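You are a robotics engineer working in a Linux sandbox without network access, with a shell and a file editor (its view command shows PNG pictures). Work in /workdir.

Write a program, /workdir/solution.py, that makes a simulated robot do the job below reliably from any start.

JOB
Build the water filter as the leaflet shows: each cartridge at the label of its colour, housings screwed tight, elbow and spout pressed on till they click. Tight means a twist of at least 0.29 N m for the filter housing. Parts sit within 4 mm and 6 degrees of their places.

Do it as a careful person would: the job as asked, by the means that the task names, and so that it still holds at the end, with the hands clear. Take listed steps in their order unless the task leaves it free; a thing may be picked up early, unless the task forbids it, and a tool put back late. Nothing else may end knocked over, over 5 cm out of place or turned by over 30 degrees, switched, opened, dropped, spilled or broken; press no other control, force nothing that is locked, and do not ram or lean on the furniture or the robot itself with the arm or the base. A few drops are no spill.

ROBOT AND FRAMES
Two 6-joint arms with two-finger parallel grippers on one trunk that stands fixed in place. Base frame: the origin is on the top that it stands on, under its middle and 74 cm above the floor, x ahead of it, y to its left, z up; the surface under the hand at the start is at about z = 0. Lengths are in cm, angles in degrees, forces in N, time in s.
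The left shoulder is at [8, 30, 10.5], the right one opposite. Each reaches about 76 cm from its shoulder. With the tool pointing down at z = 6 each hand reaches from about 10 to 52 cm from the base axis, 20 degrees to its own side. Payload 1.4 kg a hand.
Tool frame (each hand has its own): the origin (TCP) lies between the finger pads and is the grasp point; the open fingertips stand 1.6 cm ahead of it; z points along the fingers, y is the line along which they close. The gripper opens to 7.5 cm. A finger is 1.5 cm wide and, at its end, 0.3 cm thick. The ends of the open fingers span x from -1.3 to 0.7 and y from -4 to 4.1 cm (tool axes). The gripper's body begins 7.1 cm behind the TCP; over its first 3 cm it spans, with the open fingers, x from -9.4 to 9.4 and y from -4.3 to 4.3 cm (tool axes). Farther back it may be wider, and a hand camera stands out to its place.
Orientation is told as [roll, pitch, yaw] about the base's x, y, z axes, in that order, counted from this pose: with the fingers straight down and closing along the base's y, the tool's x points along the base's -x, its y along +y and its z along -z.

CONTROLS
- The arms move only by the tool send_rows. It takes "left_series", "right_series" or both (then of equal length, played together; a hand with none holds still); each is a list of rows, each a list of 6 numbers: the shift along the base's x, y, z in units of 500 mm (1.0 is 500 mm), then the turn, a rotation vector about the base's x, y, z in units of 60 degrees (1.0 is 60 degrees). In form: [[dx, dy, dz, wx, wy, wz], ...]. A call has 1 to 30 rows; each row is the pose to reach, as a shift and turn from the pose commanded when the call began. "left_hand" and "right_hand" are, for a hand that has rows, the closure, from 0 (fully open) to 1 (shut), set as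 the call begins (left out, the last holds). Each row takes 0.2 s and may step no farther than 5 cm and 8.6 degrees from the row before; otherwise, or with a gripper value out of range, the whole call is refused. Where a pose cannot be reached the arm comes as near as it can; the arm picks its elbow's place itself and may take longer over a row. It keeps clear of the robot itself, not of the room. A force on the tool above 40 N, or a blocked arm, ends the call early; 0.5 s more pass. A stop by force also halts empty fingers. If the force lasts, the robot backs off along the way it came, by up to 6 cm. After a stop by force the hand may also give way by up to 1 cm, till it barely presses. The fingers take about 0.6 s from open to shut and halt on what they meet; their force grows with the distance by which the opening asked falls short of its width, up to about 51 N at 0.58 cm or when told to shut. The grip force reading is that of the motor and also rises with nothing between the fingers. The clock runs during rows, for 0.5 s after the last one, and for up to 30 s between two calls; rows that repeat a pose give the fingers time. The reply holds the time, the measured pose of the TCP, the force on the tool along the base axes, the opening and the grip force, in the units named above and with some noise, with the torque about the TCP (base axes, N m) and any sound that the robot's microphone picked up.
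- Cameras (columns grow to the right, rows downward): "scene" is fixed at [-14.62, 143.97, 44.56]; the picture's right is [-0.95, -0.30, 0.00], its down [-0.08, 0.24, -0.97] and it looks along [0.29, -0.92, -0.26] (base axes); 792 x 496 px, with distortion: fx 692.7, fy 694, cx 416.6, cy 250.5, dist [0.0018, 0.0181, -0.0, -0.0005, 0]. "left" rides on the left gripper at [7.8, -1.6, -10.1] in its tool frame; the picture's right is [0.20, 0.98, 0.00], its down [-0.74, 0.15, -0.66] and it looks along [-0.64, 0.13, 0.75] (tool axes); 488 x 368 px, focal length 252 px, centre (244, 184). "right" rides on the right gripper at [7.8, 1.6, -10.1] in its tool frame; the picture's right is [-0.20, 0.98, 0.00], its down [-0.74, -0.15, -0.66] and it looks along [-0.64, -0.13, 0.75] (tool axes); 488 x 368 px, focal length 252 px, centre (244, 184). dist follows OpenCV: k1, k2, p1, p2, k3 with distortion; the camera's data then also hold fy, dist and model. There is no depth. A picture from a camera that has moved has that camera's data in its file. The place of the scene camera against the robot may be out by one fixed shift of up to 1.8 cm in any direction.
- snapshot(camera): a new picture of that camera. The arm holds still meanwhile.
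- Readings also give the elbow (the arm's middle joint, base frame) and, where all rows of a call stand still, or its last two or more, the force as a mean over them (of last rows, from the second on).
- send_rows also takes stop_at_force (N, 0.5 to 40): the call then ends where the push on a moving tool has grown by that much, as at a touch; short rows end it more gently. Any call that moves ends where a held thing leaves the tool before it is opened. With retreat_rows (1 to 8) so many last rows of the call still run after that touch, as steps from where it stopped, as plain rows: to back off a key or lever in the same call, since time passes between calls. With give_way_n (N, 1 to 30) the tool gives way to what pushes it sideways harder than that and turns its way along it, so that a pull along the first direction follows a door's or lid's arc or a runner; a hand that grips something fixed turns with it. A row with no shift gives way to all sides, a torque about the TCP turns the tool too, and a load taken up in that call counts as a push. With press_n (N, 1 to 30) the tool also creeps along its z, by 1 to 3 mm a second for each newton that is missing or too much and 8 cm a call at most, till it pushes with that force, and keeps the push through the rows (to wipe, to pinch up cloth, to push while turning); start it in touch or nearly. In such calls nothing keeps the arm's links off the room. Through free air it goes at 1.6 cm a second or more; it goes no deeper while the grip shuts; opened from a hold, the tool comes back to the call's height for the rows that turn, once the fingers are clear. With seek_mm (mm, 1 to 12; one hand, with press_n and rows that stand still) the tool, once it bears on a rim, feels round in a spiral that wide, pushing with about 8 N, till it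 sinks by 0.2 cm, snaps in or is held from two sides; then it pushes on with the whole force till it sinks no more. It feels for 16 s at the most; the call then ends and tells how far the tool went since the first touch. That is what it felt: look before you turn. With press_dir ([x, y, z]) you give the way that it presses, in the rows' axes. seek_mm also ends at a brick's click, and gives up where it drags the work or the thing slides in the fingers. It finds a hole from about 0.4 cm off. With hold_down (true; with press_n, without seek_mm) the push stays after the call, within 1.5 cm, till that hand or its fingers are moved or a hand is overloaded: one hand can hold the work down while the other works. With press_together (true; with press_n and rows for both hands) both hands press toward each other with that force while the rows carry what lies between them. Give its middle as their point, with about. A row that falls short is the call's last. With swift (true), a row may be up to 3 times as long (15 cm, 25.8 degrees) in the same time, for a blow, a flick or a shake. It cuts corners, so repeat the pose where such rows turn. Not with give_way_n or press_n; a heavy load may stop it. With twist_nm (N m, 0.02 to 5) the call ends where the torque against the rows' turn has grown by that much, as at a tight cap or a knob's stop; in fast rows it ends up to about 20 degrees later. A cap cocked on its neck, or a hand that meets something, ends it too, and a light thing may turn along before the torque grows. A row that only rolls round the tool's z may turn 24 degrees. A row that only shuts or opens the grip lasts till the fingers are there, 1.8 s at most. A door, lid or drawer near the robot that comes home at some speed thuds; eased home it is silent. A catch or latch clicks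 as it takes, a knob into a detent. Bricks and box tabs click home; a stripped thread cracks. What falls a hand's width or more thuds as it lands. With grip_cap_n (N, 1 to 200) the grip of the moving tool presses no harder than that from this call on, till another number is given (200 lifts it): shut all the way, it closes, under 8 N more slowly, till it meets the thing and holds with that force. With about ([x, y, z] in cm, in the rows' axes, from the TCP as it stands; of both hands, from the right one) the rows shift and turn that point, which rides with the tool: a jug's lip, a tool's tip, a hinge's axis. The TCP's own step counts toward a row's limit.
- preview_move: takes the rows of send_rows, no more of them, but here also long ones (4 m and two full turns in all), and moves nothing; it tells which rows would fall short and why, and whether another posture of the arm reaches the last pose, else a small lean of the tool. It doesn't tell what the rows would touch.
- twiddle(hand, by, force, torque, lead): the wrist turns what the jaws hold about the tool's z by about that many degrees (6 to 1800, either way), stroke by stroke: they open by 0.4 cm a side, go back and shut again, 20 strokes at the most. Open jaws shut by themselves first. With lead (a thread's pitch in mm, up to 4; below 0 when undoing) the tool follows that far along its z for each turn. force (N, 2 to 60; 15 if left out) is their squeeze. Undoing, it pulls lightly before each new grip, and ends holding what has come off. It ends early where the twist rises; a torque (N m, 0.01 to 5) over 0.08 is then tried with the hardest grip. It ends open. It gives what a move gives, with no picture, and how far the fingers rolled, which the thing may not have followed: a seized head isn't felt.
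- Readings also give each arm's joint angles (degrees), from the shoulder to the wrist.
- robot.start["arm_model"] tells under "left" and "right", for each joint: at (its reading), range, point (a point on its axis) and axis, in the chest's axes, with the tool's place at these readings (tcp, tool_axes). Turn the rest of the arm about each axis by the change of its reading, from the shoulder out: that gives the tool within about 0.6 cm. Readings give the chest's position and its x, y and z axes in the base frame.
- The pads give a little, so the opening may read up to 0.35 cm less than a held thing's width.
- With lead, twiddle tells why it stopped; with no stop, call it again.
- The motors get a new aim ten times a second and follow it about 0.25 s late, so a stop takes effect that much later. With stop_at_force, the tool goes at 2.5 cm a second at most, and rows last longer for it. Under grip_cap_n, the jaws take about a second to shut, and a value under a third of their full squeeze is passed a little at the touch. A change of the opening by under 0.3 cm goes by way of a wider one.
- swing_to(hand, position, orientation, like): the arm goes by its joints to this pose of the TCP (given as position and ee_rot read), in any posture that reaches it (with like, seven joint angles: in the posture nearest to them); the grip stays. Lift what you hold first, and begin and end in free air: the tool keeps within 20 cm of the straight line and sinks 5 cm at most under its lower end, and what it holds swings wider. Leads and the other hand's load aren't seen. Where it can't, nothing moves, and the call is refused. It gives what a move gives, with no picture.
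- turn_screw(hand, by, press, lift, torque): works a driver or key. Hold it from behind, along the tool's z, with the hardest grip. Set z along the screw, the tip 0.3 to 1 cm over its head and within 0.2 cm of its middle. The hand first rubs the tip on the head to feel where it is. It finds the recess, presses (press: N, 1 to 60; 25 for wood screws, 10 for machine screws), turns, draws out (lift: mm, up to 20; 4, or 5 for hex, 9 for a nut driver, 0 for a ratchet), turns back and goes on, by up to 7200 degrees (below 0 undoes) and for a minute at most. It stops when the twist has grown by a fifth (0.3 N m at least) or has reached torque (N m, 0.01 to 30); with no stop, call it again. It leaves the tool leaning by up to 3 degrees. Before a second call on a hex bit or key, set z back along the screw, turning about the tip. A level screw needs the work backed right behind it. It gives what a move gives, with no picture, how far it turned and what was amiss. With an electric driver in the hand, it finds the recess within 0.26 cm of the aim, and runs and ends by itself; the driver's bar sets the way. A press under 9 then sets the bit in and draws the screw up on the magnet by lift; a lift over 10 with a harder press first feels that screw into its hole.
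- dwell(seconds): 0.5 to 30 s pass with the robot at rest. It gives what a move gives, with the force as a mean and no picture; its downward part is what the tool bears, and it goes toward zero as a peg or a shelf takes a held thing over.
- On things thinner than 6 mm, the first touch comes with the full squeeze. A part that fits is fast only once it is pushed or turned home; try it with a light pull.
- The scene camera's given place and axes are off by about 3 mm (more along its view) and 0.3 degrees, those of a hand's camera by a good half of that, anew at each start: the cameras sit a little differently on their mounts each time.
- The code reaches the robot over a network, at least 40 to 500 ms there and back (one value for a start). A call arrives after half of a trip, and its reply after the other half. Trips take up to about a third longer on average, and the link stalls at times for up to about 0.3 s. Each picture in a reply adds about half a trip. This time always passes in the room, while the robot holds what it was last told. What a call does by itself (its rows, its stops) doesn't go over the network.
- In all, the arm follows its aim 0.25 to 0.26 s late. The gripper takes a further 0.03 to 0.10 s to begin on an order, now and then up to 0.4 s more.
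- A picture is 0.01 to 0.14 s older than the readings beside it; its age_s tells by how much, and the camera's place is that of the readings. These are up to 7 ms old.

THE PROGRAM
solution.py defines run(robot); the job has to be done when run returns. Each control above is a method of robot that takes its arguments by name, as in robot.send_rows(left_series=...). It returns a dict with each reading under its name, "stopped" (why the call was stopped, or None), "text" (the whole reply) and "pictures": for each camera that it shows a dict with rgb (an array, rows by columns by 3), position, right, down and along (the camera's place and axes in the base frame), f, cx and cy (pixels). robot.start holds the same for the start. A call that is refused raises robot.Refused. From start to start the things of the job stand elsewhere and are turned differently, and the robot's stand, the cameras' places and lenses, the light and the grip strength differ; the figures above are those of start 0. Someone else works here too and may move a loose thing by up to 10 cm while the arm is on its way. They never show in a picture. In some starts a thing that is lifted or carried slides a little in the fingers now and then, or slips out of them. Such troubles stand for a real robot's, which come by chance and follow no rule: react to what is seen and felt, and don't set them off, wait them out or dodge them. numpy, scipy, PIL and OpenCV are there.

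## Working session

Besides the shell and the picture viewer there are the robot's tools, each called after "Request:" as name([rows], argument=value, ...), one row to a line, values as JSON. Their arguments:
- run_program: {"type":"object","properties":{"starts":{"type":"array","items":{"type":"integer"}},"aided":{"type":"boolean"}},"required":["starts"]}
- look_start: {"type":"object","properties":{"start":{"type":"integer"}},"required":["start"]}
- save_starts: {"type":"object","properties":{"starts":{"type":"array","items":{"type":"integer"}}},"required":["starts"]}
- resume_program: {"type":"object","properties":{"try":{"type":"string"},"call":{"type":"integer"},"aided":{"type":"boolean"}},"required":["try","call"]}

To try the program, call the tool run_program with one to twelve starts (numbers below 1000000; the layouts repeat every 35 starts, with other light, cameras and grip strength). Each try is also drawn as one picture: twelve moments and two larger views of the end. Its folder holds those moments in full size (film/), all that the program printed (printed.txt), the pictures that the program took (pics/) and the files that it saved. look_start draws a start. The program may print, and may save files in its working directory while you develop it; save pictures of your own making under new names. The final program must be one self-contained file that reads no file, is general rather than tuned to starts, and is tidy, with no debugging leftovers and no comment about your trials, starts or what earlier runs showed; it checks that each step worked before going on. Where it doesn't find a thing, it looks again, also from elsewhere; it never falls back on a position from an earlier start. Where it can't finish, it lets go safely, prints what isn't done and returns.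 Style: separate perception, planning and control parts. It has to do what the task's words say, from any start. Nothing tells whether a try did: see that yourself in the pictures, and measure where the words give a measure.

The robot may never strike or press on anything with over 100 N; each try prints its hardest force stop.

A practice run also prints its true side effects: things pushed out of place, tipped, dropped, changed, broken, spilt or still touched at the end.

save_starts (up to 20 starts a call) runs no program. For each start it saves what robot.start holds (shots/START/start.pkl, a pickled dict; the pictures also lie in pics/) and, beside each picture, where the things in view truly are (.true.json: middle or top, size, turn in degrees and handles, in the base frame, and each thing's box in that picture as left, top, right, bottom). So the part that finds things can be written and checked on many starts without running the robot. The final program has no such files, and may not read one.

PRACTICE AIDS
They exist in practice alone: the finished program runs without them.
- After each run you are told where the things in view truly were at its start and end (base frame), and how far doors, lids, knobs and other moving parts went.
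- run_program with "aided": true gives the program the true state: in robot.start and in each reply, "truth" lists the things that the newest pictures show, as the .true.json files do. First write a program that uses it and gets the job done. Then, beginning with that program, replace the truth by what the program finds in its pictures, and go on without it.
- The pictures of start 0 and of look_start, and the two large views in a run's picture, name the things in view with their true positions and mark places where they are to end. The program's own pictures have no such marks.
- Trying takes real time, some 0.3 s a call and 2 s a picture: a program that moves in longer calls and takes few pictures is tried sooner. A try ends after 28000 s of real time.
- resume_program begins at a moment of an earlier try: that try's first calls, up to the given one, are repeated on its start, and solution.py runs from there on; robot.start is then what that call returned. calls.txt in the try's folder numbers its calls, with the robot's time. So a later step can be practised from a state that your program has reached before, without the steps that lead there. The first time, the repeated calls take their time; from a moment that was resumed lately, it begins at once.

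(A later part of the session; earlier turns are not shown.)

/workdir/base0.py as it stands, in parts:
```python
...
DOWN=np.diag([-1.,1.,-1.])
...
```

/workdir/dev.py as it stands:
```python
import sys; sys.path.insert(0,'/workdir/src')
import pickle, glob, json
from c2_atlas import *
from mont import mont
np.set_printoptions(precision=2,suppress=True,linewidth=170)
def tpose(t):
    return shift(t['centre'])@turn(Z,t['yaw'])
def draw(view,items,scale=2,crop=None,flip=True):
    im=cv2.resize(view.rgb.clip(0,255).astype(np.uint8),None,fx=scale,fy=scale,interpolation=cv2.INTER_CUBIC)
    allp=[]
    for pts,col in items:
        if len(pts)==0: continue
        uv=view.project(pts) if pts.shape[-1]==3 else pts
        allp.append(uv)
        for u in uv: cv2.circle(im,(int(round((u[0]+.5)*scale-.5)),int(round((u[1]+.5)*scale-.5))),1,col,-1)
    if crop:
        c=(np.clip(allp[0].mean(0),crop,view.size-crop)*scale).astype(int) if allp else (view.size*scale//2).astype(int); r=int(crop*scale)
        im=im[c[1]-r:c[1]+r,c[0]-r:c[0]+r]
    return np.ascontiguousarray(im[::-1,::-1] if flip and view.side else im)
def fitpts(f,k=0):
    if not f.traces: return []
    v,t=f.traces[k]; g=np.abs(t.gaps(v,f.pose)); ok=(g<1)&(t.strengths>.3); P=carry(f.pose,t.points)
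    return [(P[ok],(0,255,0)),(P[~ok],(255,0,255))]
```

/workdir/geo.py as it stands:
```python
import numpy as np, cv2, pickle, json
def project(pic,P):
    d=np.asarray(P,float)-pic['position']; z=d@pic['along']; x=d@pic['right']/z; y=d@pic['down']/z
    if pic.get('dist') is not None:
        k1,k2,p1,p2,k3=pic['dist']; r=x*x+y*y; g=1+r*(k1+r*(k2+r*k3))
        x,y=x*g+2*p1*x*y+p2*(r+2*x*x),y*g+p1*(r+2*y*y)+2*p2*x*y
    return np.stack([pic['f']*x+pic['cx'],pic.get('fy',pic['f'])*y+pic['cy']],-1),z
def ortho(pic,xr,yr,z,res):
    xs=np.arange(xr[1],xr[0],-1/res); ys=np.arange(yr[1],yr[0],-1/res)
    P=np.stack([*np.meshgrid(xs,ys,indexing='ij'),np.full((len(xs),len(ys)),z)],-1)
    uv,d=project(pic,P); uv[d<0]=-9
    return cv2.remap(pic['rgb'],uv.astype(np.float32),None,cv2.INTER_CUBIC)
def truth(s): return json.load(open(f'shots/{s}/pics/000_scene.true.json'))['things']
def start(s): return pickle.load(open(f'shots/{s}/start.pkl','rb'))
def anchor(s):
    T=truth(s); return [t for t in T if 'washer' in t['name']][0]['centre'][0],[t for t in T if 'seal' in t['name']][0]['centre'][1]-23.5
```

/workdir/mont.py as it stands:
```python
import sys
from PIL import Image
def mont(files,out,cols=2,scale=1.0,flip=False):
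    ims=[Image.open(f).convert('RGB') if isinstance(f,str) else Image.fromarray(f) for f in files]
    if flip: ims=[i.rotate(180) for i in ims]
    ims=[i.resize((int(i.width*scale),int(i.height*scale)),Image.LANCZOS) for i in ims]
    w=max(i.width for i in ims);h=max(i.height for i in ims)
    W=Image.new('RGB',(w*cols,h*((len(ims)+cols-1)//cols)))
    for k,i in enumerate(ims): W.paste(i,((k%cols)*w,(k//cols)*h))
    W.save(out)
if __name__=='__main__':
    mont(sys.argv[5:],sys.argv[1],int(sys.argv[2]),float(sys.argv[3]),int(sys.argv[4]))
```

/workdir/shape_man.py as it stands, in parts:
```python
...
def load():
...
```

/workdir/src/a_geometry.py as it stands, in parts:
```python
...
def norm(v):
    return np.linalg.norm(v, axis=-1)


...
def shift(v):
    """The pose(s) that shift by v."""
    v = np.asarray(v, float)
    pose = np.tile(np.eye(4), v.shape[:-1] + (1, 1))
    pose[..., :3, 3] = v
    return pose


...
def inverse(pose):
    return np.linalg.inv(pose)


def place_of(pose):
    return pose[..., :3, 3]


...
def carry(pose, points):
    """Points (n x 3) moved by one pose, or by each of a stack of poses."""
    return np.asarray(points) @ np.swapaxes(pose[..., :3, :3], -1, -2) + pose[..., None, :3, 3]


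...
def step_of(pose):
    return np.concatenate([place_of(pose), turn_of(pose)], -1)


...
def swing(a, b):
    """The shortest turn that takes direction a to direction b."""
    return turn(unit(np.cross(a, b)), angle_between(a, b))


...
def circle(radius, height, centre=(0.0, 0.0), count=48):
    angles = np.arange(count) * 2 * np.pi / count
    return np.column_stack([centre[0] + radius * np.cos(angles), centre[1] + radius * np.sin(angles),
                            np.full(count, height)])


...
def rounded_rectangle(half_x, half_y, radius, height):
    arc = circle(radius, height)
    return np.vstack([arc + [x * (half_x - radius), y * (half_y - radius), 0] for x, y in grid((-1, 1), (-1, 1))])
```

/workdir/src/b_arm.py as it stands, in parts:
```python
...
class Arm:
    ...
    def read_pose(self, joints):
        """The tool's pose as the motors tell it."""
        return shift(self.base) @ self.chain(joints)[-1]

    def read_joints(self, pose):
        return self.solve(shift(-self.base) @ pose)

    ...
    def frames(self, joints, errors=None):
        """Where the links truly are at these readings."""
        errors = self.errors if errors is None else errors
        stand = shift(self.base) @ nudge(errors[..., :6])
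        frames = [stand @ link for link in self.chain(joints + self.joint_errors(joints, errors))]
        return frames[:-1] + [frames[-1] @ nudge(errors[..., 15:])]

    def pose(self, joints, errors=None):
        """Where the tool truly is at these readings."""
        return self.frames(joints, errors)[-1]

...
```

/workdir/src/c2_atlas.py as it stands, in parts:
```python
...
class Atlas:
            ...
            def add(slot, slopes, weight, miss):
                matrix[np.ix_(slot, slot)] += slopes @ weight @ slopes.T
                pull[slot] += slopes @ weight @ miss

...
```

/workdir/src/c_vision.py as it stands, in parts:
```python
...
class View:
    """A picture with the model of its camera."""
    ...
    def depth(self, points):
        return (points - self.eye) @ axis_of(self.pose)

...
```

```bash
cd /workdir && python - <<'E'
from dev import *
a=Arm('left',[6,30,10.5])
def rp(r,s='left'):
    P=shift(r[s+'_position']); P[:3,:3]=Rotation.from_euler('xyz',r[s+'_ee_rot'],degrees=True).as_matrix(); return P@DOWN
def rj(r,s='left'):
    j=np.array(r[s+'_joint angles']); return np.array([-j[0],j[1],j[3],j[4],j[5]-90,-j[6]])
f=sorted(glob.glob('runs/005_*/fr.pkl'))[1]
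for tag,qs,r in pickle.load(open(f,'rb'))[:36]:
    print(tag,qs[-1]-rj(r),a.read_joints(rp(r))-rj(r),place_of(rp(r)-a.read_pose(rj(r))),place_of(rp(r)-a.read_pose(qs[-1])))
E=[]
for f in sorted(glob.glob('runs/005_*/data.pkl')):
  for d in pickle.load(open(f,'rb')):
    if d['cam']=='left':
        v=View(d['pic']); T=v.pose@inverse(a.mount); E.append([step_of(inverse(rp(d['read']))@T),step_of(inverse(a.read_pose(rj(d['read'])))@T),step_of(inverse(a.read_pose(rj(d['read'])))@rp(d['read']))])
np.set_printoptions(precision=3); print(np.mean(E,0),np.std(E,0))
E
```

```text
ramp [-0.1  0.1 -0.3  0.1  0.3  0.6] [-0.07 -0.08  0.05 -0.06  0.05 -0.02] [-0.01 -0.02  0.02] [-0.1  -0.08 -0.07]
ramp [ 0.15  0.35 -0.55  0.35  0.25  0.45] [ 0.06 -0.01  0.03 -0.06 -0.01  0.01] [ 0.02  0.02 -0.  ] [-0.11 -0.13 -0.07]
ramp [ 0.2  0.4 -0.5  0.4  0.5  0.5] [ 0.01  0.06 -0.01  0.   -0.   -0.04] [ 0.01 -0.   -0.03] [-0.11 -0.27 -0.05]
ramp [ 0.25  0.35 -0.55  0.45  0.05  0.55] [ 0.01 -0.06  0.01 -0.03 -0.01  0.07] [0.   0.01 0.02] [-0.08 -0.17 -0.04]
ramp [ 0.3  0.2 -0.3  0.2  0.   0.6] [ 0.01 -0.02  0.   -0.02  0.06 -0.02] [0.01 0.02 0.01] [-0.08 -0.17 -0.02]
ramp [ 0.25  0.45 -0.55  0.45  0.25  0.55] [ 0.   -0.02  0.   -0.03  0.01 -0.03] [ 0.01 -0.    0.01] [-0.1  -0.23 -0.01]
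ramp [ 0.3  0.4 -0.5  0.2  0.2  0.6] [ 0.06  0.03 -0.01  0.07 -0.    0.05] [-0.02  0.04 -0.01] [-0.21 -0.18 -0.03]
ramp [ 0.05  0.65 -0.75  0.45  0.45  0.35] [-0.03  0.04 -0.03  0.07  0.04 -0.04] [-0.01 -0.01 -0.  ] [-0.19 -0.15 -0.01]
ramp [ 0.2  0.3 -0.4  0.2  0.3  0.5] [ 0.   -0.03  0.02  0.    0.01  0.  ] [-0.01  0.01  0.01] [-0.15 -0.2  -0.02]
ramp [-0.05  0.05 -0.15 -0.05  0.15 -0.05] [ 0.01 -0.08  0.05 -0.06 -0.05  0.01] [-0.   -0.01  0.02] [-0.08 -0.   -0.02]
ramp [-0.1 -0.2  0.2 -0.3 -0.1 -0.2] [-0.03  0.1  -0.1   0.11 -0.03  0.07] [-0.   -0.02 -0.  ] [-0.02  0.09 -0.01]
ramp [-0.25 -0.45  0.45 -0.45 -0.25 -0.45] [ 0.02 -0.02 -0.03 -0.02 -0.08  0.01] [ 0.01 -0.02  0.02] [ 0.08  0.21 -0.  ]
ramp [-0.2 -0.7  0.7 -0.5 -0.4 -0.5] [ 0.07  0.08 -0.01 -0.03  0.02  0.06] [ 0.03  0.04 -0.03] [ 0.2   0.27 -0.07]
ramp [-0.15 -0.75  0.45 -0.35 -0.45 -0.55] [ 0.04 -0.07  0.02 -0.03 -0.09  0.02] [-0.   -0.01  0.03] [ 0.15  0.21 -0.14]
ramp [-0.2 -0.7  0.5 -0.5 -0.3 -0.5] [ 0.01  0.03 -0.01 -0.04  0.02 -0.01] [ 0.02  0.01 -0.01] [ 0.12  0.22 -0.13]
ramp [-0.15 -0.95  0.75 -0.65 -0.25 -0.45] [ 0.06  0.09 -0.03 -0.02  0.05  0.03] [ 0.04  0.04 -0.03] [ 0.17  0.2  -0.17]
ramp [-0.3 -0.7  0.5 -0.4 -0.2 -0.5] [-0.01 -0.05  0.08 -0.02 -0.02 -0.05] [-0.03 -0.01 -0.01] [ 0.12  0.22 -0.14]
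ramp [-0.35 -0.55  0.35 -0.35 -0.15 -0.55] [-0.03  0.06 -0.04  0.04  0.05  0.03] [ 0.01  0.   -0.01] [ 0.11  0.25 -0.13]
ramp [-0.3 -0.7  0.4 -0.4 -0.1 -0.5] [-0.06  0.06 -0.05 -0.01  0.08 -0.01] [ 0.02 -0.02 -0.01] [ 0.13  0.19 -0.18]
ramp [-0.25 -0.95  0.65 -0.65 -0.45 -0.55] [-0.02  0.06 -0.07  0.02  0.02 -0.07] [ 0.02 -0.02  0.  ] [ 0.16  0.26 -0.18]
ramp [-0.2 -0.5  0.2 -0.2 -0.5 -0.4] [-0.05  0.05 -0.01  0.01 -0.03 -0.  ] [-0.   -0.03 -0.02] [ 0.12  0.22 -0.18]
ramp [-0.05 -0.25 -0.15  0.15 -0.15 -0.05] [-0.05 -0.   -0.03  0.08  0.09 -0.01] [-0.02  0.    0.01] [ 0.04  0.06 -0.17]
ramp [ 0.1  0.  -0.4  0.1  0.   0.1] [-0.03  0.   -0.06 -0.   -0.    0.02] [ 0.02 -0.02  0.02] [-0.09 -0.05 -0.15]
ramp [ 0.15  0.25 -0.55  0.25 -0.05  0.05] [ 0.07 -0.02 -0.02 -0.07 -0.06  0.01] [0.04 0.01 0.02] [-0.09 -0.03 -0.1 ]
ramp [ 0.2  0.3 -0.5  0.4  0.   0.1] [-0.02  0.05 -0.07  0.07 -0.05 -0.07] [-0.01 -0.03  0.  ] [-0.07 -0.13 -0.07]
ramp [ 0.25  0.45 -0.75  0.55  0.25  0.15] [ 0.01 -0.09 -0.01  0.05  0.03 -0.04] [-0.02  0.02  0.05] [-0.15 -0.17 -0.05]
ramp [ 0.1  0.4 -0.7  0.6  0.4  0.1] [-0.   -0.03 -0.05  0.    0.01 -0.06] [ 0.01 -0.01  0.04] [-0.06 -0.17 -0.07]
ramp [ 0.15  0.15 -0.25  0.35  0.45  0.15] [ 0.    0.02  0.05  0.    0.06 -0.04] [-0.01  0.02 -0.03] [-0.02 -0.21 -0.07]
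ramp [0.1 0.  0.  0.  0.3 0.1] [-0.    0.05  0.   -0.05  0.   -0.03] [ 0.02 -0.01 -0.03] [-0.01 -0.15 -0.03]
still [0.1 0.  0.  0.  0.4 0.1] [ 0.03  0.08 -0.06  0.   -0.    0.  ] [ 0.03  0.01 -0.01] [-0.01 -0.16 -0.02]
still [0.1 0.  0.  0.  0.4 0.1] [ 0.05  0.09 -0.08  0.01 -0.    0.03] [ 0.04  0.02 -0.01] [-0.   -0.15 -0.02]
still [ 0.1 -0.1  0.   0.   0.4  0.1] [ 0.01 -0.   -0.08 -0.02  0.1  -0.02] [0.04 0.02 0.04] [ 0.01 -0.15 -0.02]
step [-0.22 -0.62  0.1  -0.16 -0.3  -0.  ] [-0.01 -0.01  0.04 -0.06 -0.06  0.04] [ 0.01 -0.02 -0.01] [ 0.1   0.17 -0.29]
dither [ 0.08 -0.22  0.1  -0.36 -0.1  -0.  ] [ 0.02  0.03 -0.03 -0.01  0.    0.06] [ 0.02  0.01 -0.  ] [-0.07  0.02 -0.08]
step [ 0.15 -0.66  0.71 -0.1   0.11 -0.22] [ 0.03  0.    0.02 -0.   -0.02  0.07] [-0.    0.01 -0.01] [ 0.25 -0.15 -0.02]
dither [-0.05 -0.26  0.21 -0.1  -0.19 -0.12] [-0.04 -0.02 -0.03  0.03 -0.08  0.01] [-0.01 -0.04  0.02] [ 0.07  0.03 -0.01]
[[ 0.01   0.023  0.008 -0.019 -0.021 -0.01 ]
 [ 0.009  0.027  0.006 -0.02  -0.018 -0.009]
 [-0.001  0.004 -0.002 -0.001  0.003  0.001]] [[0.038 0.032 0.02  0.048 0.038 0.041]
 [0.045 0.033 0.024 0.046 0.049 0.055]
 [0.024 0.02  0.022 0.047 0.054 0.057]]
```

```bash
cd /workdir && python mont.py v/a.png 4 0.6 0 $(for s in 1 2 5 7 10 13 14 19 22 24 26 28; do echo shots/$s/pics/000_scene.png; done)
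```

```text
(no output)
```

View /workdir/v/a.png

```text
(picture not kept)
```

```bash
cd /workdir && cat >> src/a_geometry.py <<'E'


def polyline(knots, spacing):
    """Evenly spaced points along a chain of knots."""
    knots = np.asarray(knots, float)
    length = np.append(0, np.cumsum(norm(np.diff(knots, axis=0))))
    along = np.linspace(0, length[-1], int(np.ceil(length[-1] / spacing)) + 1)
    return np.column_stack([np.interp(along, length, column) for column in knots.T])


@dataclass
class Solid:
    """A block whose upright edges are rounded, at most to a cylinder."""
    pose: np.ndarray
    half: np.ndarray
    radius: float = 0.0

    def moved(self, pose):
        return Solid(pose @ self.pose, self.half, self.radius)

    def distance(self, points):
        """The distance of points from the surface; below zero inside."""
        beyond = np.abs((points - place_of(self.pose)) @ self.pose[:3, :3]) - self.half
        flat = beyond[..., :2] + self.radius
        side, top = norm(np.maximum(flat, 0)) + np.minimum(flat.max(-1), 0) - self.radius, beyond[..., 2]
        return np.hypot(np.maximum(side, 0), np.maximum(top, 0)) + np.minimum(np.maximum(side, top), 0)

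    def cloud(self):
        rim = rounded_rectangle(*self.half[:2], self.radius, self.half[2])[::4]
        return carry(self.pose, np.vstack([rim, -rim]))


def block(low, high, radius=0.0):
    return Solid(shift(np.add(low, high) / 2), np.subtract(high, low) / 2, radius)


def rod(start, end, radius):
    way = np.subtract(end, start)
    return Solid(shift(np.add(start, end) / 2) @ swing(Z, way), np.array([radius, radius, norm(way) / 2]), radius)


def post(radius, low, high, x=0.0):
    return rod([x, 0, low], [x, 0, high], radius)
E
cat > t9.py <<'E'
from dev import *
import geo
ims=[]
for s in (5,19,14,26):
    S=geo.start(s); v=View(S['pictures']['scene']); im=S['pictures']['scene']['rgb'].copy()
    B=[]
    for side in SIDES:
        a=Arm(side,[6,30*SIDES[side],10.5]); P=shift(S[side+'_position']); P[:3,:3]=Rotation.from_euler('xyz',S[side+'_ee_rot'],degrees=True).as_matrix()
        F=a.frames(a.read_joints(P@DOWN))
        for k,kn,r in ((1,[[0,0,-26.4],[0,0,0]],4.2),(2,[[0,0,-24.5],[0,0,0]],3.8),(3,[[0,0,-7.4],[-4.5,0,-7.4],[-4.5,0,0],[0,0,0]],3.5),(5,[[-4.4,0,-10],[-4.4,0,-17]],3.2),(5,[[8.4,-1.7*SIDES[side],-10.9]]*2,1.9)):
            B+=[(p,r) for p in carry(F[k],polyline(kn,4))]
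        B+=[([6,30*SIDES[side],z],4.5) for z in (2,6,10)]
    B+=[(p,2.5) for p in polyline([[0,0,8],[-19,0,56],[-19,0,70]],5)]+[([0,0,3],5)]
    for p,r in B:
        p=np.array(p,float); cv2.circle(im,tuple(v.project(p).round().astype(int)),int(r*v.focal[0]/v.depth(p)),(255,0,0),1)
    ims.append(im)
mont(ims,'v/a.png',2,1.2)
E
python t9.py
```

```text
(no output)
```

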